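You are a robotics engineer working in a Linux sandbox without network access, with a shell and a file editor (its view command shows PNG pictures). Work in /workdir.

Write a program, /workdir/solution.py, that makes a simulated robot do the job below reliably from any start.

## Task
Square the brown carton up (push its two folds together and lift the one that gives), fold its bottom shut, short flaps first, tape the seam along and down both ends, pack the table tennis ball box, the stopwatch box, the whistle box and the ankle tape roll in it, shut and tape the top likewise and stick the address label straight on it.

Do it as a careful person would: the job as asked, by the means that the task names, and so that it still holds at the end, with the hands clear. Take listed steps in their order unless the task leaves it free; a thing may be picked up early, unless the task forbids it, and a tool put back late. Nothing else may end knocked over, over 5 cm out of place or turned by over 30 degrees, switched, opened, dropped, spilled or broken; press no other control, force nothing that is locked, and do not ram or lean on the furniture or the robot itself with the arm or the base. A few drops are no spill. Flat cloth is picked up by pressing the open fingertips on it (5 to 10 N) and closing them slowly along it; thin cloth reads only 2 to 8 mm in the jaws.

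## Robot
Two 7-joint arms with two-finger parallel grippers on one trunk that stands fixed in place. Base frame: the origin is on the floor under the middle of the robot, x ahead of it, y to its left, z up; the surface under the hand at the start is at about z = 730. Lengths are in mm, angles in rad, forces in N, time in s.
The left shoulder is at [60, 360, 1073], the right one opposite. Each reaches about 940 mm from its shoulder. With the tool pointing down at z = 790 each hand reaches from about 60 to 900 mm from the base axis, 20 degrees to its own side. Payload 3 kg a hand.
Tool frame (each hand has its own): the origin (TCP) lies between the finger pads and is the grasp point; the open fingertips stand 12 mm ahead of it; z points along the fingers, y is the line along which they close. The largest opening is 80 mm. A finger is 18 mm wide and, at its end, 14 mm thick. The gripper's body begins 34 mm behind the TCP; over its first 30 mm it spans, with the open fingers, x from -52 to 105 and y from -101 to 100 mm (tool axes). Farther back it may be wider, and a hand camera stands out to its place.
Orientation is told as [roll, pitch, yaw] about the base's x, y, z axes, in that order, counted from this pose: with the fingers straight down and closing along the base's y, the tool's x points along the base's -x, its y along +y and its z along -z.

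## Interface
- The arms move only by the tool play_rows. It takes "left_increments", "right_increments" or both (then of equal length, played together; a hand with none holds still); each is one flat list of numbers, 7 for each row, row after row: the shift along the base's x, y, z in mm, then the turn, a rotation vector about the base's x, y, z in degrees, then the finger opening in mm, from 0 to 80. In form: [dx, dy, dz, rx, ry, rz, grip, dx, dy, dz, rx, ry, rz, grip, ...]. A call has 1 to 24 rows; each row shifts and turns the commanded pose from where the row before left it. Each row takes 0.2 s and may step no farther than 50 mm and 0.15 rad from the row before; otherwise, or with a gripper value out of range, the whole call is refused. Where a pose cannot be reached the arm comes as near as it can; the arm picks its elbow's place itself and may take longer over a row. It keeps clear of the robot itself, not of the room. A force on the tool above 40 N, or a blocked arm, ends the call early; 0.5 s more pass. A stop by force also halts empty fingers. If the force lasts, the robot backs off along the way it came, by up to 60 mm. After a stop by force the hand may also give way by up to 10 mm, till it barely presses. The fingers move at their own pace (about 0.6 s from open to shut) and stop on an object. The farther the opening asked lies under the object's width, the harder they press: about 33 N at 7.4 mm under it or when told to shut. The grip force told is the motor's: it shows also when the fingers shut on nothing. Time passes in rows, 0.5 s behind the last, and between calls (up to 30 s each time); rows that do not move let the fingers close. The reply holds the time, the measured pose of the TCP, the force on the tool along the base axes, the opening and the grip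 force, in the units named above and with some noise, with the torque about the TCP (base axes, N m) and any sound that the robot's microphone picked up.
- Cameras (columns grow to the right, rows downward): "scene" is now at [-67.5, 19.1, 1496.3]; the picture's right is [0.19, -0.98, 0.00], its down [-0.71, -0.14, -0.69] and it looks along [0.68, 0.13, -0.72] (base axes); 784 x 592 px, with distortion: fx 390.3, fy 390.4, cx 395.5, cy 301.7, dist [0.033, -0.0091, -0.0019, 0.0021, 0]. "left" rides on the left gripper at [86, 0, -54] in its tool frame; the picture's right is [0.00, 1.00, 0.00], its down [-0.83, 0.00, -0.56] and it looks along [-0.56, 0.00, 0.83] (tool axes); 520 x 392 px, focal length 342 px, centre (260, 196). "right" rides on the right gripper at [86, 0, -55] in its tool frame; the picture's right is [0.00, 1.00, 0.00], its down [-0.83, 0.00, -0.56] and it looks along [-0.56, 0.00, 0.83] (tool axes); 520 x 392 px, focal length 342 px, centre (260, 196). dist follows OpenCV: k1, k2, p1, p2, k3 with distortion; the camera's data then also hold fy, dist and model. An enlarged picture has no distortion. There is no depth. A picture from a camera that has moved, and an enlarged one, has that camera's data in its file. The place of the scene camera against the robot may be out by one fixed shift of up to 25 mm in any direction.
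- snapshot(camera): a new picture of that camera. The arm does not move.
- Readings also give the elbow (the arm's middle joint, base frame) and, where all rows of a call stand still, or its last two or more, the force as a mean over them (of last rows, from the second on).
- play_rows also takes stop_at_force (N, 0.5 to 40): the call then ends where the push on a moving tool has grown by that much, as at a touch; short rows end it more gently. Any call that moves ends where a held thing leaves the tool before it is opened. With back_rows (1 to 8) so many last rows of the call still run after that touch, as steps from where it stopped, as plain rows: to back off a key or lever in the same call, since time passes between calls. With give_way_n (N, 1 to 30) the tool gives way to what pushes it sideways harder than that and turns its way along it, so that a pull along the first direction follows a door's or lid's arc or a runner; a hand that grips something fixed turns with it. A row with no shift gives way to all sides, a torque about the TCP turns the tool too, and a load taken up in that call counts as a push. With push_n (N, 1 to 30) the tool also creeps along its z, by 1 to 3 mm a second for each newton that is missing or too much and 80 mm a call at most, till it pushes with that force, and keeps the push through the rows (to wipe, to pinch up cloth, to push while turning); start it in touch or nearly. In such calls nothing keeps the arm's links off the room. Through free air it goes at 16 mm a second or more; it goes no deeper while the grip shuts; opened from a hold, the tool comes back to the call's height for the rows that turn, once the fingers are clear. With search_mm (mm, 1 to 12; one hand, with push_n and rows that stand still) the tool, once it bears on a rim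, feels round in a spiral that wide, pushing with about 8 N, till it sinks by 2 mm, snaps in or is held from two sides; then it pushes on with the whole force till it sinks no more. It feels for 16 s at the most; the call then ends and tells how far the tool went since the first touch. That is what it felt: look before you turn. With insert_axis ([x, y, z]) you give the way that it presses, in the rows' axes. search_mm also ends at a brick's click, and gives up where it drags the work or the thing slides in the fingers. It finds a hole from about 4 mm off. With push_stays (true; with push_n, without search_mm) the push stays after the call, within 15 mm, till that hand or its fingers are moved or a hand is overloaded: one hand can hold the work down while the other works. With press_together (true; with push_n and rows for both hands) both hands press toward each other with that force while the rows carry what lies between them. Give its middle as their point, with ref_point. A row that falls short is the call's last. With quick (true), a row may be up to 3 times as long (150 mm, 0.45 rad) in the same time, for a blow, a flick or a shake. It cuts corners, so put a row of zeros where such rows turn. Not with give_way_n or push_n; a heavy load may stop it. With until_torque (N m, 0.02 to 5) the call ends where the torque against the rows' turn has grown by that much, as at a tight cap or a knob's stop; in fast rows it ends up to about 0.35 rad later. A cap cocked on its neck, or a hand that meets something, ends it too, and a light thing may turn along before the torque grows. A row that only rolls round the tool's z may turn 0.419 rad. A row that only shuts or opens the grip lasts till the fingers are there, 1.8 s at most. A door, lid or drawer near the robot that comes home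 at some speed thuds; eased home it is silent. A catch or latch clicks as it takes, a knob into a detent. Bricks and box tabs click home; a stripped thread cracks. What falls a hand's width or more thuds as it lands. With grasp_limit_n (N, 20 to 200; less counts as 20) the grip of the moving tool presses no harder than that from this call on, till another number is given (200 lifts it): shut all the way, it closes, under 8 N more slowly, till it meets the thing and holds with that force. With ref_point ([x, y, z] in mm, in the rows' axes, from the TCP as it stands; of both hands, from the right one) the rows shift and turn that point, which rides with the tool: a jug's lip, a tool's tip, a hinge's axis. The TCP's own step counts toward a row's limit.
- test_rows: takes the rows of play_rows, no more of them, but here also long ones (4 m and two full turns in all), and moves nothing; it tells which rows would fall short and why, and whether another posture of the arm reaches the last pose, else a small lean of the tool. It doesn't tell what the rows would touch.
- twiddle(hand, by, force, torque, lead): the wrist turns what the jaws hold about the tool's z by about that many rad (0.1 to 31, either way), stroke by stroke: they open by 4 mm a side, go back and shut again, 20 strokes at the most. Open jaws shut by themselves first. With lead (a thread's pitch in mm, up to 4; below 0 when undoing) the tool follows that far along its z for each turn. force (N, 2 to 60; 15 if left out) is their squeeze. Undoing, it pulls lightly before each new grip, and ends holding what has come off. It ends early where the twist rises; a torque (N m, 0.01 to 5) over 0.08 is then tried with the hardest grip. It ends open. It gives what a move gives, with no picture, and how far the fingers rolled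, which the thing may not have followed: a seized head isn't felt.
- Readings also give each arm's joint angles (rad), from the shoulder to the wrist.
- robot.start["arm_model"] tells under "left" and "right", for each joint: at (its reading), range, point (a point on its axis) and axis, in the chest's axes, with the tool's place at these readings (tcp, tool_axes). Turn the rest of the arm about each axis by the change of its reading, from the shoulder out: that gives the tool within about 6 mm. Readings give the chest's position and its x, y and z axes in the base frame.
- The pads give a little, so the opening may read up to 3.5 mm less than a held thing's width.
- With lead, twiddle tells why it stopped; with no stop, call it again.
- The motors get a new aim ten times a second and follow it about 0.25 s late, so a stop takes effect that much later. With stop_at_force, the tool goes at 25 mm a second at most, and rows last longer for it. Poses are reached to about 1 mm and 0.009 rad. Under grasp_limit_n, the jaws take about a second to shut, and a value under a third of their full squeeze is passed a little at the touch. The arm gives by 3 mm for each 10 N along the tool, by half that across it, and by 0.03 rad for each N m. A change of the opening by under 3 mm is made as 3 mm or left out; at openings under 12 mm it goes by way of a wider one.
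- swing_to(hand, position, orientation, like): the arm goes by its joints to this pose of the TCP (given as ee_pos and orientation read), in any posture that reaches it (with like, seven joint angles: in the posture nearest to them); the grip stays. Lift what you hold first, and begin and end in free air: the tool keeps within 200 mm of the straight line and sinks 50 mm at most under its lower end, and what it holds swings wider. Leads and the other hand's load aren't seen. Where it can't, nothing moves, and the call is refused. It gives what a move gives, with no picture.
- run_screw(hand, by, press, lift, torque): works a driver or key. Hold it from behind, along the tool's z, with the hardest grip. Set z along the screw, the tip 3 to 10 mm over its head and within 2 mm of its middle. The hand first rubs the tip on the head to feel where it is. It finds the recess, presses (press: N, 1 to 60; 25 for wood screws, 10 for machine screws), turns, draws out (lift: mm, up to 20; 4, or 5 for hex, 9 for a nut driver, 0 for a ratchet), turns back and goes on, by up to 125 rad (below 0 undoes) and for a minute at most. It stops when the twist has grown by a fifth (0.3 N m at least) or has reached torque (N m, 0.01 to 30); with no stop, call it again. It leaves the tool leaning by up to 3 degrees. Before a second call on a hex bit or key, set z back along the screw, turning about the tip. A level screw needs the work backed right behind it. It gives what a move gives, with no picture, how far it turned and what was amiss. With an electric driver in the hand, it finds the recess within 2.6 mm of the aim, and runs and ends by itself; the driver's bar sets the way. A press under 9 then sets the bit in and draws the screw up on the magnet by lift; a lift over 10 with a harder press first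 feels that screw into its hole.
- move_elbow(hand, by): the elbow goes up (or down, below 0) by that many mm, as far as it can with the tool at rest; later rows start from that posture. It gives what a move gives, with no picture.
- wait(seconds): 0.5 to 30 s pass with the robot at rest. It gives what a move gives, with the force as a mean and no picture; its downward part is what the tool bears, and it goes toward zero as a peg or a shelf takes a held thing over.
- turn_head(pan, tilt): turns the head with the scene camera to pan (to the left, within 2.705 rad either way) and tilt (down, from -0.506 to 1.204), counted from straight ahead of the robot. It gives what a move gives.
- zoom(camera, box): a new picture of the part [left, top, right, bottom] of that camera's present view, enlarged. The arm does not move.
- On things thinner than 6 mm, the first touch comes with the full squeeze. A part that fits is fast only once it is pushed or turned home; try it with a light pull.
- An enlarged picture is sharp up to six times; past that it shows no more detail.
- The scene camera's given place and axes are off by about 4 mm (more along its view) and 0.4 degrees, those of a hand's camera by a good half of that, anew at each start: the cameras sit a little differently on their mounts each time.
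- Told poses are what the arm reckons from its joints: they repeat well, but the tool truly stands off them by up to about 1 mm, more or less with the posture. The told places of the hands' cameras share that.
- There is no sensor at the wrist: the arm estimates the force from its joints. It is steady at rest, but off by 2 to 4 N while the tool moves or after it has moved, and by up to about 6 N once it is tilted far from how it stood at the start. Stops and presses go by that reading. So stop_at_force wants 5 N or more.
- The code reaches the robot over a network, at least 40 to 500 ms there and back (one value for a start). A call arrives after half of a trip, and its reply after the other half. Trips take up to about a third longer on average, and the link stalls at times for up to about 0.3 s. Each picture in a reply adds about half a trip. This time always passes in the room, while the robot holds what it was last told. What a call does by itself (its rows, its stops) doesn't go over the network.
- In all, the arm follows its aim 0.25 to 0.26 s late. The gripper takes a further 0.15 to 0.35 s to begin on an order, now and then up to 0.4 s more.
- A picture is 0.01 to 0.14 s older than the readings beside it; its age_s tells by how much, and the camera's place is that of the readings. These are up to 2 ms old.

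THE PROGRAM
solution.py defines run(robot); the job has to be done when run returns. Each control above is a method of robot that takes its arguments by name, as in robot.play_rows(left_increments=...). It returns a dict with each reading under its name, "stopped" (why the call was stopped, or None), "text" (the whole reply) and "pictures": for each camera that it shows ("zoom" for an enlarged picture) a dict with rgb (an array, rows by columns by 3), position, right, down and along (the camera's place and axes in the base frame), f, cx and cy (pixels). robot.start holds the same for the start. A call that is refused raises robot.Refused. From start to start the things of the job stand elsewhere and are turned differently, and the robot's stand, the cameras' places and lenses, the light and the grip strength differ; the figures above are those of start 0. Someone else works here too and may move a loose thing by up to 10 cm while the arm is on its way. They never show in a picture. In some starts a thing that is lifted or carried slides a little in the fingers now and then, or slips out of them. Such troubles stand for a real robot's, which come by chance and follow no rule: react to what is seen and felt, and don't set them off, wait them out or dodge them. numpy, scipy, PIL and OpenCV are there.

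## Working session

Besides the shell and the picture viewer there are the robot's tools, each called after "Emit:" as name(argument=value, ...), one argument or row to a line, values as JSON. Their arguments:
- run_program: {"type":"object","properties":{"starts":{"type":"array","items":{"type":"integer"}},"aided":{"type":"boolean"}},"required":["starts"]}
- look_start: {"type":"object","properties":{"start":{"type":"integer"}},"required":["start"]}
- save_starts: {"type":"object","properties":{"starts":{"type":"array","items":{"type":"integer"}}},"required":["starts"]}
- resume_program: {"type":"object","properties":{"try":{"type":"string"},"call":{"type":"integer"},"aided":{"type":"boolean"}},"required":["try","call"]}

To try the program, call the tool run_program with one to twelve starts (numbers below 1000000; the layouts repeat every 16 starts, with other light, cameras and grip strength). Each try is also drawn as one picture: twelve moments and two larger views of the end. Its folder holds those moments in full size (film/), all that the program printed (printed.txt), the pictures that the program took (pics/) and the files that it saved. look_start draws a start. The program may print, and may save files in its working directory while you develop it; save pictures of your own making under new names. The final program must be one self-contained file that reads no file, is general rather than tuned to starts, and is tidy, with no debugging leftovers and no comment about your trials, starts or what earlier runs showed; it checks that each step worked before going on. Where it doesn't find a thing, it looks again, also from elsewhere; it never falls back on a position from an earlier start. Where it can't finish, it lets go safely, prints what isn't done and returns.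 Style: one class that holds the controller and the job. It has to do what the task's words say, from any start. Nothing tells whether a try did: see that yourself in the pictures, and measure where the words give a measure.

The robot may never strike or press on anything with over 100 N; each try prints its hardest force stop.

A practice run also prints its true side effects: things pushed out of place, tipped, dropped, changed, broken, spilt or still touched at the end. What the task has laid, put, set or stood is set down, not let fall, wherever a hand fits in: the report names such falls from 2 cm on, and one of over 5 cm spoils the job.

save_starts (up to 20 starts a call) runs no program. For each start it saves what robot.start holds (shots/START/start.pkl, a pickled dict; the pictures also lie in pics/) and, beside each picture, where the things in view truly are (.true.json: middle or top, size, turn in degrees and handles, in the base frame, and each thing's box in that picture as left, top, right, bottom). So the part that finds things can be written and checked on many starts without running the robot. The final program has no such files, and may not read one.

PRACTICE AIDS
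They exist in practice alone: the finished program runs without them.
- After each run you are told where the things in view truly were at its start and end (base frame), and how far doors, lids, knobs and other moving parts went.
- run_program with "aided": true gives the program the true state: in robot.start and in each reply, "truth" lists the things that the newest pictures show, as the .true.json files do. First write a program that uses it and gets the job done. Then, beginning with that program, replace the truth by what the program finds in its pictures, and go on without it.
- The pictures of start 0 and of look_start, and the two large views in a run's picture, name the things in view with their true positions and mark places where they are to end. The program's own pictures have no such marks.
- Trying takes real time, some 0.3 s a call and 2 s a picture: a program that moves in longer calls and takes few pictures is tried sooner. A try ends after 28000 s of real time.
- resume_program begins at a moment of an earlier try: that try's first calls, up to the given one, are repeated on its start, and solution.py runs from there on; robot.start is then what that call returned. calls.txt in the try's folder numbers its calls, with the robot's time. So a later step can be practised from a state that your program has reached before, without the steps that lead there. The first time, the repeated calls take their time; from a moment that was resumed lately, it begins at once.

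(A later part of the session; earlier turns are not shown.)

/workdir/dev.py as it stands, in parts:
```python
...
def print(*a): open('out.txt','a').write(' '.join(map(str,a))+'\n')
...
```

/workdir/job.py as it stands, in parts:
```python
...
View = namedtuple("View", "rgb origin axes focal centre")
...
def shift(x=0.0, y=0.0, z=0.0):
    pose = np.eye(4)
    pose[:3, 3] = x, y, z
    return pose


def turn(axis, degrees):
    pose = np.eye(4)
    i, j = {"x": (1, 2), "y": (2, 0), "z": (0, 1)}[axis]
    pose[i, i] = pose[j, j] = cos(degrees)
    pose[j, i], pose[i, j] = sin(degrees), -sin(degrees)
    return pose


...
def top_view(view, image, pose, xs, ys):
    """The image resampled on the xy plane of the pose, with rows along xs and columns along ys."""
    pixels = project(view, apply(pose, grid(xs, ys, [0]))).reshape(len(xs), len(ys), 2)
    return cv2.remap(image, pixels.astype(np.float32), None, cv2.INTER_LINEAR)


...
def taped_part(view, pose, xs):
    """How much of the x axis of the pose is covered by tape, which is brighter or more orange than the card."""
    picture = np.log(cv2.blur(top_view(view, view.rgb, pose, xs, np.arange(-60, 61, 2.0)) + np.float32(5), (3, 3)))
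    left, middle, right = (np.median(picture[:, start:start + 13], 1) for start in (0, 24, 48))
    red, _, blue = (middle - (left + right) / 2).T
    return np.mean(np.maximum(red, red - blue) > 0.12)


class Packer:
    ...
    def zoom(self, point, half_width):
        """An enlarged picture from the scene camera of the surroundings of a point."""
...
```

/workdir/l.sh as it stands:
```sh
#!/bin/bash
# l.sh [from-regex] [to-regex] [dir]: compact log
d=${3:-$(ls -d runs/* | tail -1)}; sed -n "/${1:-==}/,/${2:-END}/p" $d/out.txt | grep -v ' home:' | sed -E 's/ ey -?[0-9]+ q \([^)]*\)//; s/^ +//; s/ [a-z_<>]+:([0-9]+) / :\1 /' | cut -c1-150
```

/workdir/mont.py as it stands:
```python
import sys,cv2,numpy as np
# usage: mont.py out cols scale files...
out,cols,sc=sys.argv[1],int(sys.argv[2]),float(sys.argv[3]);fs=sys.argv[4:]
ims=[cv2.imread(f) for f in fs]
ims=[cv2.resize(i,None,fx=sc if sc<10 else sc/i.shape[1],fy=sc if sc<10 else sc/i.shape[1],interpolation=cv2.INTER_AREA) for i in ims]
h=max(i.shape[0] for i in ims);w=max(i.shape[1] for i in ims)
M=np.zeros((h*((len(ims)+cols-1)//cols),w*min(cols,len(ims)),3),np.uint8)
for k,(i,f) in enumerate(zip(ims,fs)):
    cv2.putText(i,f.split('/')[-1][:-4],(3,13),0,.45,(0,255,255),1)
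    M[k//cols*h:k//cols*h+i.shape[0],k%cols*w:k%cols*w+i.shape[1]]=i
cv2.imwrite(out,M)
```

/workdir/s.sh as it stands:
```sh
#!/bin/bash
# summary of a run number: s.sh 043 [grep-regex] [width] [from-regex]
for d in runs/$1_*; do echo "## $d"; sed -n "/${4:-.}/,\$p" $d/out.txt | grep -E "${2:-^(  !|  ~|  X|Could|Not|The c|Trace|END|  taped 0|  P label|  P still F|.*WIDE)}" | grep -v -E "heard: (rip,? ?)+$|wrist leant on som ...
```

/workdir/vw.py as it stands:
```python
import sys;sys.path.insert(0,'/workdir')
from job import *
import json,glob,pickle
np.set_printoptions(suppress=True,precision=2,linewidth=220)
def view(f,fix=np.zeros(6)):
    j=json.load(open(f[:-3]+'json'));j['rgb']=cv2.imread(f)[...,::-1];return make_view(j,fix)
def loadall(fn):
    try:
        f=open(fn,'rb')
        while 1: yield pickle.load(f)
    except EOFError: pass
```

```bash
cd /workdir && sed -i 's/| uniq | cut/| sed -E "s|; cp (now lies|is now).*||; s|changed by as much as was asked|touch|" | awk '"'"'{k=$0; gsub(\/[0-9.]+\/,"",k); if(++n[k]<=3) print}'"'"' | cut/' s.sh; ./l.sh "== pack the table" "c171" runs/066_start33 | cut -c1-110; ./l.sh "== pack the whistle" "c227" runs/066_start39| cut -c1-110; grep -B9 -m1 "X call" runs/066_start36/out.txt | cut -c1-170; grep -E "P (table|still|stop)" runs/066_start32/out.txt
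```

```text
== pack the table tennis ball box c162 t352.2 real415
P table tennis ball box (518,315,95) s0.73 err (1.0,-3.7,-0.1) z740.0 t0
L :1076 c167 (518,306,811) e (-0.7,0.4,-0.2) F (0,1,0) w 61.0 
P still True 0.51 0.51
! c169 stopped in row 9 (left hand): changed by as much as was asked; cp now lies on the row's line, as far al
L :1077 c169 (519,306,783) e (0.0,0.0,0.0) F (-0,1,4) w 61.0 
P table tennis ball box (517,315,95) s0.73 err (0.9,-3.5,-0.1) z740.0 t0
L :1076 c176 (518,306,811) e (-0.8,0.4,-0.4) F (-1,-0,1) w 61.0 
P still True 0.51 0.51
! c178 stopped in row 9 (left hand): changed by as much as was asked; cp now lies on the row's line, as far al
L :1077 c178 (518,306,783) e (0.0,0.0,0.0) F (1,1,1) w 61.0 
P table tennis ball box (517,315,95) s0.73 err (1.0,-3.6,-0.2) z740.0 t0
L :1076 c185 (518,306,812) e (0.2,0.2,0.6) F (-1,2,0) w 61.0 
P still True 0.52 0.52
! c187 stopped in row 9 (left hand): changed by as much as was asked; cp now lies on the row's line, as far al
L :1077 c187 (518,306,783) e (0.0,0.0,0.0) F (-0,0,3) w 61.0 
P table tennis ball box (518,315,95) s0.73 err (0.9,-3.6,-0.1) z740.0 t0
L :1076 c194 (518,305,811) e (-0.8,-0.1,0.2) F (-0,-0,1) w 61.0 
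P still True 0.50 0.50
! c196 stopped in row 9 (left hand): changed by as much as was asked; cp now lies on the row's line, as far al
L :1077 c196 (518,306,783) e (0.0,0.0,0.0) F (-0,-1,2) w 61.2 
P table tennis ball box (518,315,95) s0.73 err (0.9,-3.7,-0.1) z740.0 t0
L :1076 c203 (517,306,811) e (-1.1,0.9,0.0) F (-1,1,0) w 61.0 
P still True 0.53 0.53
! c205 stopped in row 9 (left hand): changed by as much as was asked; cp now lies on the row's line, as far al
L :1077 c205 (519,306,783) e (0.0,0.0,0.0) F (-1,-0,1) w 61.0 
P table tennis ball box (517,315,95) s0.73 err (0.9,-3.6,-0.2) z740.0 t0
L :1076 c212 (518,306,811) e (-0.3,0.5,0.4) F (-0,-0,2) w 61.0 
P still True 0.50 0.50
! c214 stopped in row 9 (left hand): changed by as much as was asked; cp now lies on the row's line, as far al
L :1077 c214 (519,306,783) e (0.0,0.0,0.0) F (-1,2,2) w 61.0 
X 
T (589,-26,829,20) t 90
Could not pack the table tennis ball box: the table tennis ball box could not be taken
R :585 c219 (449,-330,1081) e (-0.7,0.0,0.6) F (-0,2,0) w 69.9 
L :585 c220 (451,330,1079) e (0.7,-0.2,-0.7) F (0,-1,1) w 61.0 
== pack the table tennis ball box c220 t450.6 real503
P table tennis ball box (518,315,95) s0.73 err (1.0,-3.6,-0.1) z740.0 t0
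L :1076 c225 (518,306,811) e (-0.4,0.6,0.1) F (-2,-0,2) w 61.0 
P still True 0.52 0.52
! c227 stopped in row 9 (left hand): changed by as much as was asked; cp now lies on the row's line, as far al
L :1077 c227 (518,306,783) e (0.0,0.0,0.0) F (-1,0,0) w 61.0 
P table tennis ball box (518,315,95) s0.73 err (0.9,-3.7,-0.1) z740.0 t0
L :1076 c234 (518,305,812) e (-0.3,-0.4,0.6) F (1,-0,1) w 61.0 
P still True 0.52 0.52
! c236 stopped in row 9 (left hand): changed by as much as was asked; cp now lies on the row's line, as far al
L :1077 c236 (518,306,783) e (0.0,0.0,0.0) F (-0,-1,1) w 61.0 
P table tennis ball box (518,315,95) s0.73 err (1.0,-3.6,-0.3) z740.0 t0
L :1076 c243 (519,306,811) e (0.6,0.2,0.3) F (0,-0,0) w 61.0 
P still True 0.50 0.50
! c245 stopped in row 9 (left hand): changed by as much as was asked; cp now lies on the row's line, as far al
L :1077 c245 (519,305,783) e (0.0,0.0,0.0) F (-1,1,3) w 61.0 
P table tennis ball box (518,315,95) s0.73 err (0.9,-3.6,-0.1) z740.0 t0
L :1076 c252 (517,306,811) e (-1.2,0.9,0.1) F (-1,-1,1) w 61.0 
P still True 0.51 0.51
! c254 stopped in row 9 (left hand): changed by as much as was asked; cp now lies on the row's line, as far al
L :1077 c254 (518,306,783) e (0.0,0.0,0.0) F (0,0,1) w 61.0 
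P table tennis ball box (517,315,95) s0.73 err (0.9,-3.6,-0.1) z740.0 t0
L :1076 c261 (518,305,811) e (-0.4,-0.5,-0.3) F (0,1,2) w 61.0 
P still True 0.53 0.53
! c263 stopped in row 9 (left hand): changed by as much as was asked; cp now lies on the row's line, as far al
L :1077 c263 (518,304,783) e (0.0,0.0,0.0) F (0,0,4) w 61.0 
P table tennis ball box (518,315,95) s0.73 err (0.9,-3.6,-0.3) z740.0 t0
L :1076 c270 (518,306,811) e (-0.0,0.5,0.4) F (-0,-0,2) w 61.0 
P still True 0.53 0.53
! c272 stopped in row 9 (left hand): changed by as much as was asked; cp now lies on the row's line, as far al
L :1077 c272 (519,306,783) e (0.0,0.0,0.0) F (-2,-1,3) w 61.0 
X 
T (589,-26,829,20) t 90
Could not pack the table tennis ball box: the table tennis ball box could not be taken
R :585 c277 (449,-330,1081) e (-0.7,0.1,0.6) F (0,0,0) w 69.9 
L :585 c278 (450,330,1080) e (0.3,0.0,-0.4) F (0,-1,2) w 61.0 
== pack the table tennis ball box c278 t551.7 real588
P table tennis ball box (518,315,95) s0.73 err (1.0,-3.7,-0.1) z740.0 t0
L :1076 c283 (518,306,812) e (-0.2,0.3,0.6) F (-2,2,2) w 61.0 
P still True 0.50 0.50
! c285 stopped in row 9 (left hand): changed by as much as was asked; cp now lies on the row's line, as far al
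L :1077 c285 (519,306,783) e (0.0,0.0,0.0) F (-1,2,2) w 61.0 
P table tennis ball box (518,315,95) s0.73 err (0.9,-3.6,-0.2) z740.0 t0
L :1076 c292 (518,304,811) e (0.0,-0.7,-0.0) F (-1,-1,4) w 61.0 
P still True 0.52 0.52
! c294 stopped in row 9 (left hand): changed by as much as was asked; cp now lies on the row's line, as far al
L :1077 c294 (519,304,783) e (0.0,0.0,0.0) F (0,1,5) w 61.0 
P table tennis ball box (518,315,95) s0.73 err (1.0,-3.6,-0.3) z740.0 t0
L :1076 c301 (518,306,810) e (-0.9,0.5,-0.6) F (0,2,3) w 61.0 
P still True 0.51 0.51
! c303 stopped in row 9 (left hand): changed by as much as was asked; cp now lies on the row's line, as far al
L :1077 c303 (519,306,783) e (0.0,0.0,0.0) F (-1,1,1) w 61.0 
P table tennis ball box (518,315,95) s0.73 err (1.0,-3.7,-0.1) z740.0 t0
L :1076 c310 (518,306,811) e (-0.7,0.8,-0.1) F (0,1,3) w 61.0 
P still True 0.50 0.50
! c312 stopped in row 9 (left hand): changed by as much as was asked; cp now lies on the row's line, as far al
L :1077 c312 (519,305,783) e (0.0,0.0,0.0) F (-1,0,2) w 61.0 
P table tennis ball box (518,315,95) s0.73 err (1.0,-3.7,-0.1) z740.0 t0
L :1076 c319 (518,306,811) e (-0.8,0.9,0.4) F (-1,-0,0) w 61.0 
P still True 0.54 0.54
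! c321 stopped in row 9 (left hand): changed by as much as was asked; cp now lies on the row's line, as far al
L :1077 c321 (519,306,783) e (0.0,0.0,0.0) F (-1,-0,0) w 61.0 
P table tennis ball box (518,315,95) s0.73 err (1.0,-3.7,-0.1) z740.0 t0
L :1076 c328 (518,306,811) e (-1.0,0.6,0.2) F (-1,1,0) w 61.0 
P still True 0.52 0.52
! c330 stopped in row 9 (left hand): changed by as much as was asked; cp now lies on the row's line, as far al
L :1077 c330 (518,306,783) e (0.0,0.0,0.0) F (-1,-0,3) w 61.0 
X 
T (589,-26,829,20) t 90
Could not pack the table tennis ball box: the table tennis ball box could not be taken
R :585 c335 (449,-330,1081) e (-0.7,0.0,0.6) F (1,1,-0) w 69.9 
L :585 c336 (450,330,1080) e (0.5,0.3,-0.3) F (-0,0,0) w 61.0 
== pack the table tennis ball box c336 t653.1 real675
P table tennis ball box (518,315,95) s0.73 err (0.9,-3.7,-0.1) z740.0 t0
L :1076 c341 (518,305,810) e (-0.6,-0.4,-0.5) F (-2,0,1) w 61.0 
P still True 0.51 0.51
! c343 stopped in row 9 (left hand): changed by as much as was asked; cp now lies on the row's line, as far al
L :1077 c343 (519,305,783) e (0.0,0.0,0.0) F (-1,1,2) w 61.2 
P table tennis ball box (518,315,95) s0.73 err (1.0,-3.7,-0.1) z740.0 t0
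L :1076 c350 (518,306,812) e (-0.1,1.2,0.6) F (-1,-1,1) w 61.0 
P still True 0.52 0.52
! c352 stopped in row 9 (left hand): changed by as much as was asked; cp now lies on the row's line, as far al
L :1077 c352 (519,306,783) e (0.0,0.0,0.0) F (0,0,1) w 61.0 
P table tennis ball box (518,315,95) s0.73 err (0.8,-3.7,-0.1) z740.0 t0
L :1076 c359 (519,305,811) e (0.2,-0.6,-0.4) F (-0,-1,1) w 61.0 
P still True 0.52 0.52
! c361 stopped in row 9 (left hand): changed by as much as was asked; cp now lies on the row's line, as far al
L :1077 c361 (519,305,783) e (0.0,0.0,0.0) F (-1,1,0) w 61.0 
P table tennis ball box (518,315,95) s0.73 err (0.8,-3.7,-0.1) z740.0 t0
L :1076 c368 (518,305,811) e (-0.5,-0.3,-0.3) F (-1,1,1) w 61.0 
P still True 0.52 0.52
! c370 stopped in row 9 (left hand): changed by as much as was asked; cp now lies on the row's line, as far al
L :1077 c370 (519,304,783) e (0.0,0.0,0.0) F (-2,-1,2) w 61.0 
P table tennis ball box (518,315,95) s0.73 err (1.0,-3.7,-0.1) z740.0 t0
L :1076 c377 (519,306,811) e (0.2,0.5,-0.1) F (2,-2,1) w 61.0 
P still True 0.50 0.50
! c379 stopped in row 9 (left hand): changed by as much as was asked; cp now lies on the row's line, as far al
L :1077 c379 (519,306,783) e (0.0,0.0,0.0) F (-2,0,1) w 61.2 
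P table tennis ball box (518,315,95) s0.73 err (0.9,-3.8,-0.1) z740.0 t0
L :1076 c386 (519,304,811) e (0.2,-0.9,-0.4) F (-0,0,2) w 61.0 
P still True 0.52 0.52
! c388 stopped in row 9 (left hand): changed by as much as was asked; cp now lies on the row's line, as far al
L :1077 c388 (519,305,783) e (0.0,0.0,0.0) F (-1,-1,1) w 61.0 
X 
T (589,-26,829,20) t 90
Could not pack the table tennis ball box: the table tennis ball box could not be taken
R :585 c393 (449,-330,1081) e (-0.7,0.0,0.6) F (-0,1,1) w 69.9 
L :585 c394 (451,330,1079) e (0.6,0.0,-0.6) F (-1,-0,1) w 61.0 
Not done: pack the table tennis ball box, pack the stopwatch box, pack the whistle box, pack the ankle tape ro
END t752.8 real760
== pack the whistle box c218 t399.5 real502
P whistle box (448,365,85) s0.74 err (-0.2,-1.1,-0.5) z740.0 t0
L :1076 c223 (450,381,796) e (0.6,0.4,-0.6) F (-1,-0,2) w 64.7 
P still True 0.62 0.62
! c225 stopped in row 9 (left hand): changed by as much as was asked; cp now lies on the row's line, as far al
L :1077 c225 (449,381,770) e (0.0,0.0,0.0) F (-4,0,2) w 66.6 
P whistle box (448,365,85) s0.75 err (-0.3,-1.0,-0.5) z740.0 t0
L :1076 c232 (450,380,796) e (0.1,0.0,-0.7) F (-1,0,3) w 67.0 
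P still True 0.57 0.57
! c234 stopped in row 9 (left hand): changed by as much as was asked; cp now lies on the row's line, as far al
L :1077 c234 (450,381,770) e (0.0,0.0,0.0) F (-3,0,3) w 67.0 
P whistle box (448,365,85) s0.75 err (-0.2,-1.1,-0.5) z740.0 t0
L :1076 c241 (450,381,797) e (0.8,0.9,0.1) F (-2,2,2) w 67.0 
P still True 0.58 0.58
! c243 stopped in row 9 (left hand): changed by as much as was asked; cp now lies on the row's line, as far al
L :1077 c243 (451,381,770) e (0.0,0.0,0.0) F (-2,0,3) w 67.0 
P whistle box (448,366,85) s0.75 err (-0.4,-1.0,-0.3) z740.0 t0
L :1076 c250 (450,381,796) e (0.8,0.3,-0.7) F (-3,-0,3) w 67.0 
P still True 0.59 0.59
! c252 stopped in row 9 (left hand): changed by as much as was asked; cp now lies on the row's line, as far al
L :1077 c252 (451,381,770) e (0.0,0.0,0.0) F (-2,1,3) w 67.0 
P whistle box (448,365,85) s0.75 err (-0.3,-0.9,-0.5) z740.0 t0
L :1076 c259 (450,381,796) e (1.0,0.7,-0.5) F (-1,-0,2) w 67.0 
P still True 0.57 0.57
! c261 stopped in row 9 (left hand): changed by as much as was asked; cp now lies on the row's line, as far al
L :1077 c261 (451,381,770) e (0.0,0.0,0.0) F (-2,1,3) w 67.0 
P whistle box (448,365,85) s0.74 err (-0.3,-1.0,-0.5) z740.0 t0
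L :1076 c268 (450,381,796) e (0.5,0.4,-1.2) F (-2,0,3) w 67.0 
P still True 0.56 0.56
! c270 stopped in row 9 (left hand): changed by as much as was asked; cp now lies on the row's line, as far al
L :1077 c270 (451,381,770) e (0.0,0.0,0.0) F (-1,0,4) w 67.0 
X 
T (581,-32,829,15) t 90 stop(82,-11,737)y2t0 tabl(-87,-4,737)y2t0
Could not pack the whistle box: the whistle box could not be taken
R :585 c275 (450,-330,1080) e (0.4,0.1,-0.2) F (1,2,1) w 69.9 
L :585 c276 (450,330,1079) e (0.1,0.0,-0.6) F (-1,0,0) w 67.0 
== pack the whistle box c276 t486.0 real582
P whistle box (448,365,85) s0.75 err (-0.2,-1.0,-0.5) z740.0 t0
L :1076 c281 (450,380,796) e (1.0,0.3,-0.8) F (-2,1,2) w 67.0 
P still True 0.59 0.59
! c283 stopped in row 9 (left hand): changed by as much as was asked; cp now lies on the row's line, as far al
L :1077 c283 (451,381,770) e (0.0,0.0,0.0) F (-2,0,3) w 67.0 
P whistle box (448,366,85) s0.75 err (-0.5,-0.9,-0.5) z740.0 t0
L :1076 c290 (450,381,795) e (0.8,0.1,-1.6) F (-4,0,3) w 67.0 
P still True 0.56 0.56
! c292 stopped in row 9 (left hand): changed by as much as was asked; cp now lies on the row's line, as far al
L :1077 c292 (451,381,770) e (0.0,0.0,0.0) F (-2,1,4) w 67.0 
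P whistle box (448,365,85) s0.74 err (-0.3,-1.0,-0.3) z740.0 t0
L :1076 c299 (450,381,796) e (0.9,0.6,-0.9) F (-2,0,2) w 67.0 
P still True 0.56 0.56
! c301 stopped in row 9 (left hand): changed by as much as was asked; cp now lies on the row's line, as far al
L :1077 c301 (451,381,770) e (0.0,0.0,0.0) F (-3,1,3) w 67.0 
P whistle box (448,365,85) s0.75 err (-0.3,-1.0,-0.3) z740.0 t0
L :1076 c308 (450,381,797) e (0.9,0.5,0.0) F (-2,2,3) w 67.0 
P still True 0.58 0.58
! c310 stopped in row 9 (left hand): changed by as much as was asked; cp now lies on the row's line, as far al
L :1077 c310 (451,381,770) e (0.0,0.0,0.0) F (-2,1,4) w 67.0 
P whistle box (448,366,85) s0.75 err (-0.5,-0.9,-0.3) z740.0 t0
L :1076 c317 (450,381,797) e (0.6,0.1,-0.1) F (-3,0,1) w 67.0 
P still True 0.57 0.57
! c319 stopped in row 9 (left hand): changed by as much as was asked; cp now lies on the row's line, as far al
L :1077 c319 (450,381,770) e (0.0,0.0,0.0) F (-2,1,2) w 67.0 
P whistle box (448,365,85) s0.75 err (-0.2,-1.0,-0.5) z740.0 t0
L :1076 c326 (450,381,797) e (0.6,0.5,0.0) F (-3,1,2) w 67.0 
P still True 0.58 0.58
! c328 stopped in row 9 (left hand): changed by as much as was asked; cp now lies on the row's line, as far al
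L :1077 c328 (450,381,770) e (0.0,0.0,0.0) F (-2,1,3) w 67.0 
X 
T (581,-32,829,15) t 90 stop(82,-11,737)y2t0 tabl(-87,-4,737)y2t0
Could not pack the whistle box: the whistle box could not be taken
R :585 c333 (450,-330,1080) e (0.4,0.1,-0.2) F (-1,0,0) w 69.9 
L :585 c334 (450,330,1080) e (0.5,-0.2,-0.1) F (-1,0,-1) w 67.0 
== pack the whistle box c334 t570.2 real661
P whistle box (448,365,85) s0.75 err (-0.4,-1.0,-0.5) z740.0 t0
L :1076 c339 (450,381,796) e (1.0,0.4,-0.9) F (-3,0,3) w 67.0 
P still True 0.55 0.55
! c341 stopped in row 9 (left hand): changed by as much as was asked; cp now lies on the row's line, as far al
L :1077 c341 (451,381,770) e (0.0,0.0,0.0) F (-3,0,3) w 67.0 
P whistle box (448,365,85) s0.75 err (-0.3,-0.9,-0.5) z740.0 t0
L :1076 c348 (450,381,796) e (0.6,1.0,-0.5) F (-2,1,2) w 67.0 
P still True 0.58 0.58
! c350 stopped in row 9 (left hand): changed by as much as was asked; cp now lies on the row's line, as far al
L :1077 c350 (451,381,770) e (0.0,0.0,0.0) F (-2,1,3) w 67.0 
P whistle box (448,365,85) s0.74 err (-0.2,-1.1,-0.5) z740.0 t0
L :1076 c357 (450,380,796) e (1.0,0.3,-0.5) F (-1,-0,3) w 67.0 
P still True 0.57 0.57
! c359 stopped in row 9 (left hand): changed by as much as was asked; cp now lies on the row's line, as far al
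L :1077 c359 (450,380,770) e (0.0,0.0,0.0) F (-2,-0,3) w 67.0 
P whistle box (448,365,85) s0.75 err (-0.2,-1.0,-0.5) z740.0 t0
L :1076 c366 (450,381,797) e (0.9,0.7,0.2) F (-1,0,2) w 67.0 
P still True 0.57 0.57
! c368 stopped in row 9 (left hand): changed by as much as was asked; cp now lies on the row's line, as far al
L :1077 c368 (451,381,770) e (0.0,0.0,0.0) F (-3,-1,4) w 67.0 
P whistle box (448,365,85) s0.75 err (-0.3,-1.1,-0.3) z740.0 t0
L :1076 c375 (450,381,797) e (0.1,0.5,-0.1) F (-3,-2,3) w 67.0 
P still True 0.58 0.58
! c377 stopped in row 9 (left hand): changed by as much as was asked; cp now lies on the row's line, as far al
L :1077 c377 (451,381,770) e (0.0,0.0,0.0) F (-2,-0,2) w 67.0 
P whistle box (448,365,85) s0.75 err (-0.4,-1.0,-0.5) z740.0 t0
L :1076 c384 (451,381,796) e (1.2,0.4,-1.3) F (-2,-1,3) w 67.0 
P still True 0.54 0.54
! c386 stopped in row 9 (left hand): changed by as much as was asked; cp now lies on the row's line, as far al
L :1077 c386 (451,381,770) e (0.0,0.0,0.0) F (-1,0,3) w 67.0 
X 
T (581,-32,829,15) t 90 stop(82,-11,737)y2t0 tabl(-87,-4,737)y2t0
Could not pack the whistle box: the whistle box could not be taken
R :585 c391 (450,-330,1080) e (0.4,0.2,-0.2) F (-1,1,-1) w 69.9 
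L :585 c392 (451,330,1080) e (0.9,-0.2,-0.5) F (-2,1,-0) w 67.0 
== pack the whistle box c392 t654.5 real737
P whistle box (448,365,85) s0.75 err (-0.3,-1.0,-0.3) z740.0 t0
L :1076 c397 (450,380,797) e (0.5,-0.3,-0.4) F (-2,0,2) w 67.0 
P still True 0.59 0.59
! c399 stopped in row 9 (left hand): changed by as much as was asked; cp now lies on the row's line, as far al
L :1077 c399 (450,380,770) e (0.0,0.0,0.0) F (-2,0,3) w 67.0 
P whistle box (448,365,85) s0.75 err (-0.2,-1.1,-0.5) z740.0 t0
L :1076 c406 (450,380,796) e (0.4,0.3,-0.7) F (-2,0,2) w 67.0 
P still True 0.57 0.57
! c408 stopped in row 9 (left hand): changed by as much as was asked; cp now lies on the row's line, as far al
L :1077 c408 (450,380,770) e (0.0,0.0,0.0) F (-2,0,3) w 67.0 
P whistle box (448,365,85) s0.75 err (-0.4,-1.0,-0.2) z740.0 t0
L :1076 c415 (450,381,796) e (0.2,0.2,-0.6) F (-3,-0,4) w 67.0 
P still True 0.58 0.58
! c417 stopped in row 9 (left hand): changed by as much as was asked; cp now lies on the row's line, as far al
L :1077 c417 (451,380,770) e (0.0,0.0,0.0) F (-2,-0,4) w 67.0 
P whistle box (448,365,85) s0.75 err (-0.3,-0.9,-0.2) z740.0 t0
L :1076 c424 (450,381,797) e (0.7,0.3,-0.3) F (-4,1,3) w 67.0 
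P still True 0.57 0.57
! c426 stopped in row 9 (left hand): changed by as much as was asked; cp now lies on the row's line, as far al
L :1077 c426 (451,380,770) e (0.0,0.0,0.0) F (-1,1,2) w 67.0 
P whistle box (448,365,85) s0.75 err (-0.3,-1.0,-0.5) z740.0 t0
L :1076 c433 (450,380,797) e (0.5,0.2,-0.3) F (-3,0,3) w 67.0 
P still True 0.58 0.58
! c435 stopped in row 9 (left hand): changed by as much as was asked; cp now lies on the row's line, as far al
L :1077 c435 (451,381,770) e (0.0,0.0,0.0) F (-3,0,3) w 67.0 
P whistle box (448,365,85) s0.74 err (-0.3,-0.9,-0.3) z740.0 t0
L :1076 c442 (450,380,796) e (0.6,-0.2,-0.7) F (-2,0,4) w 67.0 
P still True 0.57 0.57
! c444 stopped in row 9 (left hand): changed by as much as was asked; cp now lies on the row's line, as far al
L :1077 c444 (451,380,770) e (0.0,0.0,0.0) F (-2,-0,4) w 66.8 
X 
T (581,-32,829,15) t 90 stop(82,-11,737)y2t0 tabl(-87,-4,737)y2t0
Could not pack the whistle box: the whistle box could not be taken
R :585 c449 (450,-330,1080) e (0.4,0.1,-0.2) F (-1,1,-0) w 69.9 
L :585 c450 (450,330,1080) e (0.0,-0.3,0.3) F (-2,1,-0) w 67.0 
Not done: pack the whistle box, pack the ankle tape roll, set the carton straight for its top, fold the short 
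END t738.6 real814
  ! c133 heard: rip
  ! c134 heard: rip
    R tape_seam:997 c134 (318,-153,973) e (0.4,1.0,0.7) F (-2,1,-0) w 26.9 ey -357 q (-0.0,-0.1,0.1,2.9,1.4,1.6,-0.9) Tq[0.54, -0.89, -0.18]
  ! c135 heard: rip
    R tape_seam:999 c135 (377,-122,1032) e (0.1,0.9,1.4) F (-2,-0,5) w 31.8 ey -349 q (0.0,-0.2,0.1,2.7,1.3,1.5,-0.1) Tq[0.48, -1.21, -0.03]
  ! c136 heard: snap
    R tape_seam:1000 c136 (400,-110,1140) e (-0.3,0.8,-0.6) F (0,0,-5) w 22.0 ey -348 q (0.0,-0.3,0.1,2.4,1.2,1.7,0.7) Tq[-0.09, 0.11, 0.05]
    R put_gun_back:573 c137 (450,-330,1079) e (-0.1,0.3,-1.1) F (1,1,-5) w 22.0 ey -347 q (-0.0,-0.5,0.1,2.5,0.1,1.1,0.0) Tq[-0.24, 0.49, -0.07]
    R swing:550 c139 (433,-356,839) e (0.0,0.3,-0.4) F (1,0,-5) w 22.0 ey -196 q (-1.5,-0.5,1.8,2.8,1.7,0.3,-1.3) Tq[-0.18, 0.21, -0.03]
  X call:1312 < swing:552 < put_gun_back:574 < tape_seam:1001
  P table tennis ball box (529,423,3) s0.71 err (-1.9,0.6,0.0) z740.0 t0
  P stopwatch box (578,345,3) s0.68 err (-1.6,1.0,0.0) z740.0 t0
  P table tennis ball box (529,423,3) s0.71 err (-2.0,0.7,0.2) z740.0 t0
  P still False 0.50 0.50
  P table tennis ball box (529,423,3) s0.71 err (-1.9,0.7,0.0) z740.0 t0
  P still False 0.52 0.52
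  P table tennis ball box (529,423,3) s0.71 err (-2.0,0.6,0.2) z740.0 t0
  P still False 0.51 0.52
  P table tennis ball box (529,423,3) s0.71 err (-1.9,0.8,0.2) z740.0 t0
  P still False 0.52 0.53
  P table tennis ball box (529,422,3) s0.71 err (-2.0,0.5,0.2) z740.0 t0
  P still True 0.60 0.60
  P stopwatch box (578,345,3) s0.68 err (-1.6,0.9,0.0) z740.0 t0
  P still False 0.30 0.30
  P stopwatch box (588,399,5) s0.68 err (-2.2,0.6,0.6) z740.0 t0
  P still True 0.49 0.49
  P still True 0.68 0.68
  P still True 0.52 0.52
```

```bash
cd /workdir && sed -i 's/| cut -c1-150$/| cut -c1-130 | head -${N:-40}/' l.sh && ls runs/066_start39/pics/*left.png | tail -2; python3 mont.py v/m.png 2 640 $(ls runs/066_start39/pics/*left.png | tail -2 | head -1) $(ls runs/066_start39/pics/*zoom.png | tail -1); grep "c225\|c223" runs/066_start39/out.txt | cut -c1-200
```

```text
runs/066_start39/pics/493_left.png
runs/066_start39/pics/498_left.png
    L grasp:1076 c223 (450,381,796) e (0.6,0.4,-0.6) F (-1,-0,2) w 64.7 ey 353 q (0.1,0.3,-0.0,2.5,-0.4,0.7,-1.3) 
  ! c225 stopped in row 9 (left hand): changed by as much as was asked; cp now lies on the row's line, as far along as the tool got
    L grasp:1077 c225 (449,381,770) e (0.0,0.0,0.0) F (-4,0,2) w 66.6 ey 352 q (0.1,0.4,-0.0,2.5,-0.5,0.7,-1.3) 
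```

View /workdir/v/m.png

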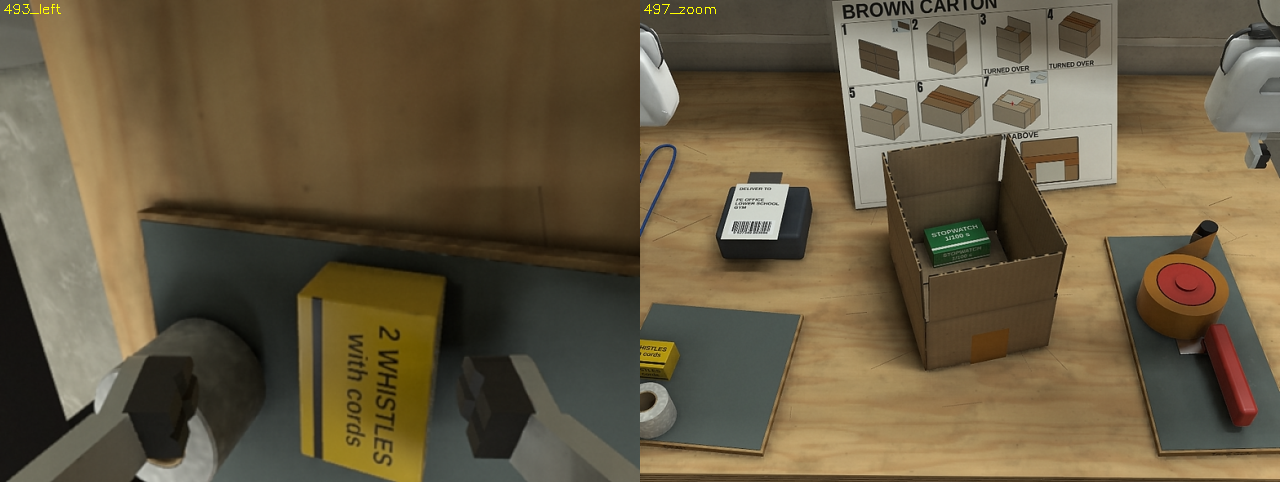

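```bash
cd /workdir && N=11 ./l.sh "c361" "c367" runs/066_start35 | cut -c1-110;  N=9 ./l.sh "c342" "c347" runs/066_start37| cut -c1-110; grep -m1 " ff " runs/066_start36/out.txt; python3 - <<'EOF'
from vw import *
from job import *
import glob
ims=[]
for n in (32,34,35,37,36):
    r=list(loadall(f'runs/066_start{n}/carton.pkl'))[-1]
    v=View(*r['views'][-1]);v=v._replace(rgb=cv2.imdecode(v.rgb,1));c=r['guess'][0]
    if n==36: v=view(sorted(glob.glob('runs/066_start36/pics/*zoom.png'))[-1])
    ims.append(top_view(v,v.rgb,c@shift(-113.5)@turn('y',90),np.arange(-40,110,.4),np.arange(55,-55,-.4)))
cv2.imwrite('v/m.png',np.clip(np.hstack(ims)*1.6,0,255).astype(np.uint8)[...,::-1])
EOF
```

```text
L :994 c361 (565,28,850) e (-0.1,1.1,9.7) F (-6,4,23) w 69.4 
! c362 heard: rip, rip, rip
R :995 c362 (509,-53,1031) e (1.4,1.2,4.5) F (2,1,6) w 22.0 Tq[0.08, 0.03, -0.26]
! c363 heard: rip, rip
! c364 heard: rip, snap, rip
R :997 c364 (329,-122,892) e (-2.6,-0.2,-1.2) F (-8,-1,-3) w 23.4 Tq[-0.53, 0.98, 0.04]
! c365 heard: snap, rip, snap, rip, snap, rip, snap
R :999 c365 (394,-98,952) e (-0.5,0.3,0.1) F (-6,-2,-4) w 22.6 Tq[-0.52, 0.92, -0.17]
R :1000 c366 (420,-88,1060) e (0.6,0.7,-0.7) F (-2,2,-4) w 22.0 Tq[-0.29, 0.2, -0.26]
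R :573 c367 (450,-330,1079) e (-0.1,0.4,-0.6) F (0,-0,-3) w 22.0 Tq[-0.09, 0.26, -0.06]
! c342 heard: rip, rip, rip
R :995 c342 (508,-80,1030) e (1.1,0.7,3.6) F (4,-3,10) w 22.1 Tq[0.37, 0.05, -0.01]
! c343 heard: rip, rip
! c344 heard: rip, snap, rip
R :997 c344 (329,-148,892) e (-2.0,-0.4,-1.2) F (-3,-8,-3) w 23.7 Tq[-0.27, 1.06, 0.23]
! c345 heard: snap
R :999 c345 (391,-124,950) e (-1.2,0.0,-1.1) F (-3,-7,-3) w 23.2 Tq[-0.41, 0.88, 0.04]
R :1000 c346 (418,-114,1061) e (0.3,0.8,-0.6) F (2,-6,-5) w 22.1 Tq[0.08, 0.43, -0.09]
R :573 c347 (450,-330,1079) e (0.1,0.2,-0.7) F (2,-0,-2) w 22.1 Tq[0.01, 0.81, -0.17]
  G gun in hand (8,0,0) (9,1,-1) ff 20.7
```

View /workdir/v/m.png

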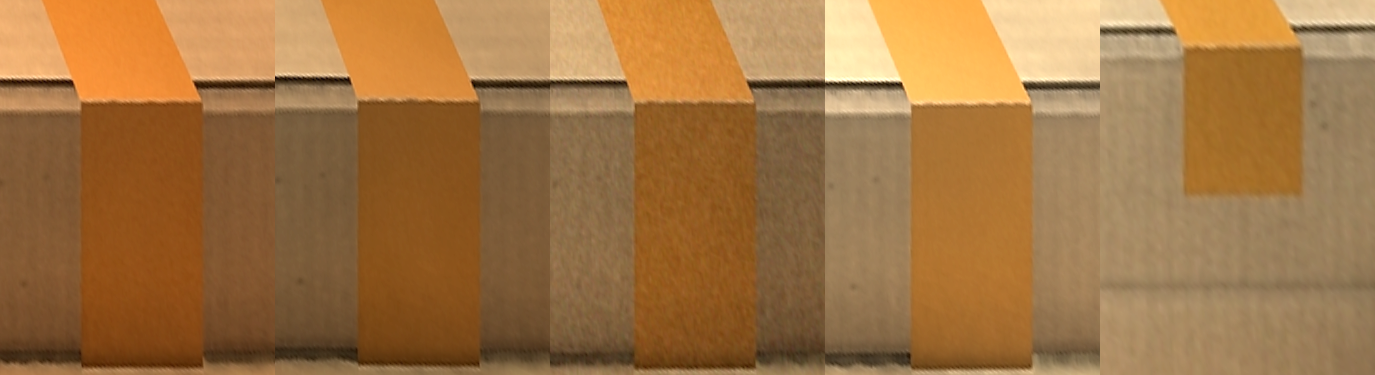

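```bash
cd /workdir && cat > tails.py <<'EOF'
from vw import *
from job import *
import glob,sys,re
def tail(v,c,end):
    xs=np.arange(4,100,1.0);P=c@shift(end*113.5)@turn('y',90)
    return round(taped_part(v,P,xs)*96+10)
for d in sorted(glob.glob(f'runs/{sys.argv[1]}_*')):
    rs=[r for r in loadall(d+'/carton.pkl') if r['guess'][1][2]==90 and r['guess'][0][2,3]>900]
    if not rs: continue
    r=rs[0];v=View(*r['views'][-1]);v=v._replace(rgb=cv2.imdecode(v.rgb,1));c=r['guess'][0]
    L=sorted(glob.glob(d+'/pics/*left.png'))
    print(d[-7:],'near',tail(v,c,-1),'far',L and tail(view(L[0]),c,1),re.findall(r'R tape_seam:99[79].* w ([\d.]+)',open(d+'/out.txt').read())[:2])
EOF
python3 tails.py 066
```

```text
start32 near 60 far 10 ['22.4', '22.1']
start33 near 63 far 10 ['22.8', '22.8']
start34 near 62 far 32 ['22.5', '22.5']
start35 near 63 far 10 ['23.2', '22.4']
start36 near 10 far 10 ['26.9', '31.8']
start37 near 63 far 10 ['23.7', '23.0']
start38 near 63 far 10 ['22.8', '22.4']
start39 near 63 far 10 ['23.1', '22.8']
```

```bash
cd /workdir && sed -i "s#L=sorted(glob.glob(d+'/pics/\*left.png'))#L=sorted(glob.glob(d+'/pics/*left.png'))[1:]#" tails.py && python3 tails.py 066 | cut -c1-24; python3 - <<'EOF'
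import cv2,glob
im=cv2.imread(sorted(glob.glob('/workdir/runs/066_start36/pics/*zoom.png'))[5]);print(im.shape)
EOF
ls v/*lea* pics 2>/dev/null | head; grep -l leaflet runs/00[1-4]*/*.txt | head -3
```

```text
start32 near 60 far 68 [
start33 near 63 far 58 [
start34 near 62 far 63 [
start35 near 63 far 60 [
start36 near 10 far [] [
start37 near 63 far 61 [
start38 near 63 far 64 [
start39 near 63 far 62 [
(591, 784, 3)
pics:
```

```bash
cd /workdir && for r in 04[5-9] 05[0-9] 06[0-4]; do python3 tails.py "$r" 2>&1 | cut -c6-22 | tr '\n' ';'; done; echo; for n in 32 34 35 37; do grep -E "heard|== tape" runs/066_start$n/out.txt | sed -E 's/ *! c[0-9]+ heard: //; s/ c[0-9]+ t.*//; s/rip/r/g; s/, //g' | tr '\n' '|'; echo; done
```

```text
20 near 10 far [];back (most recent;e "/workdir/tails;s=[r for r in loa;              ~~~;e "/workdir/vw.py;=open(fn,'rb');otFoundError: [Er;20 near 10 far [];back (most recent;e "/workdir/tails;s=[r for r in loa;              ~~~;e "/workdir/vw.py;=open(fn,'rb');otFoundError: [Er;back (most recent;e "/workdir/tails;s=[r for r in loa;              ~~~;e "/workdir/vw.py;=open(fn,'rb');otFoundError: [Er;
== tape the bottom|r|rrr|rrr|rr|r|snap|== tape the top|r|rrr|rrr|rr|r|snap|
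== tape the bottom|r|rrr|rrr|rr|r|snap|== tape the top|r|rrr|rrr|rr|r|snap|
== tape the bottom|r|rrr|rrr|rr|r|snap|== tape the top|r|rrr|r|rrr|rr|rsnapr|snaprsnaprsnaprsnap|
== tape the bottom|r|rr|r|rrr|rr|r|snap|== tape the top|r|rrr|r|rrr|rr|rsnapr|snap|
```

```bash
cd /workdir && python3 - <<'EOF'
from vw import *
from job import *
import glob
ims=[]
for n in (32,33,35,38):
    d=f'runs/066_start{n}'
    r=[r for r in loadall(d+'/carton.pkl') if r['guess'][1][2]==90 and r['guess'][0][2,3]>900][0];c=r['guess'][0]
    v=view(sorted(glob.glob(d+'/pics/*left.png'))[1])
    ims.append(top_view(v,v.rgb,c@shift(113.5)@turn('y',90),np.arange(-20,110,.5),np.arange(55,-55,-.5)))
cv2.imwrite('v/m.png',np.clip(np.hstack(ims)*1.4,0,255).astype(np.uint8)[...,::-1])
EOF
```

```text
(no output)
```

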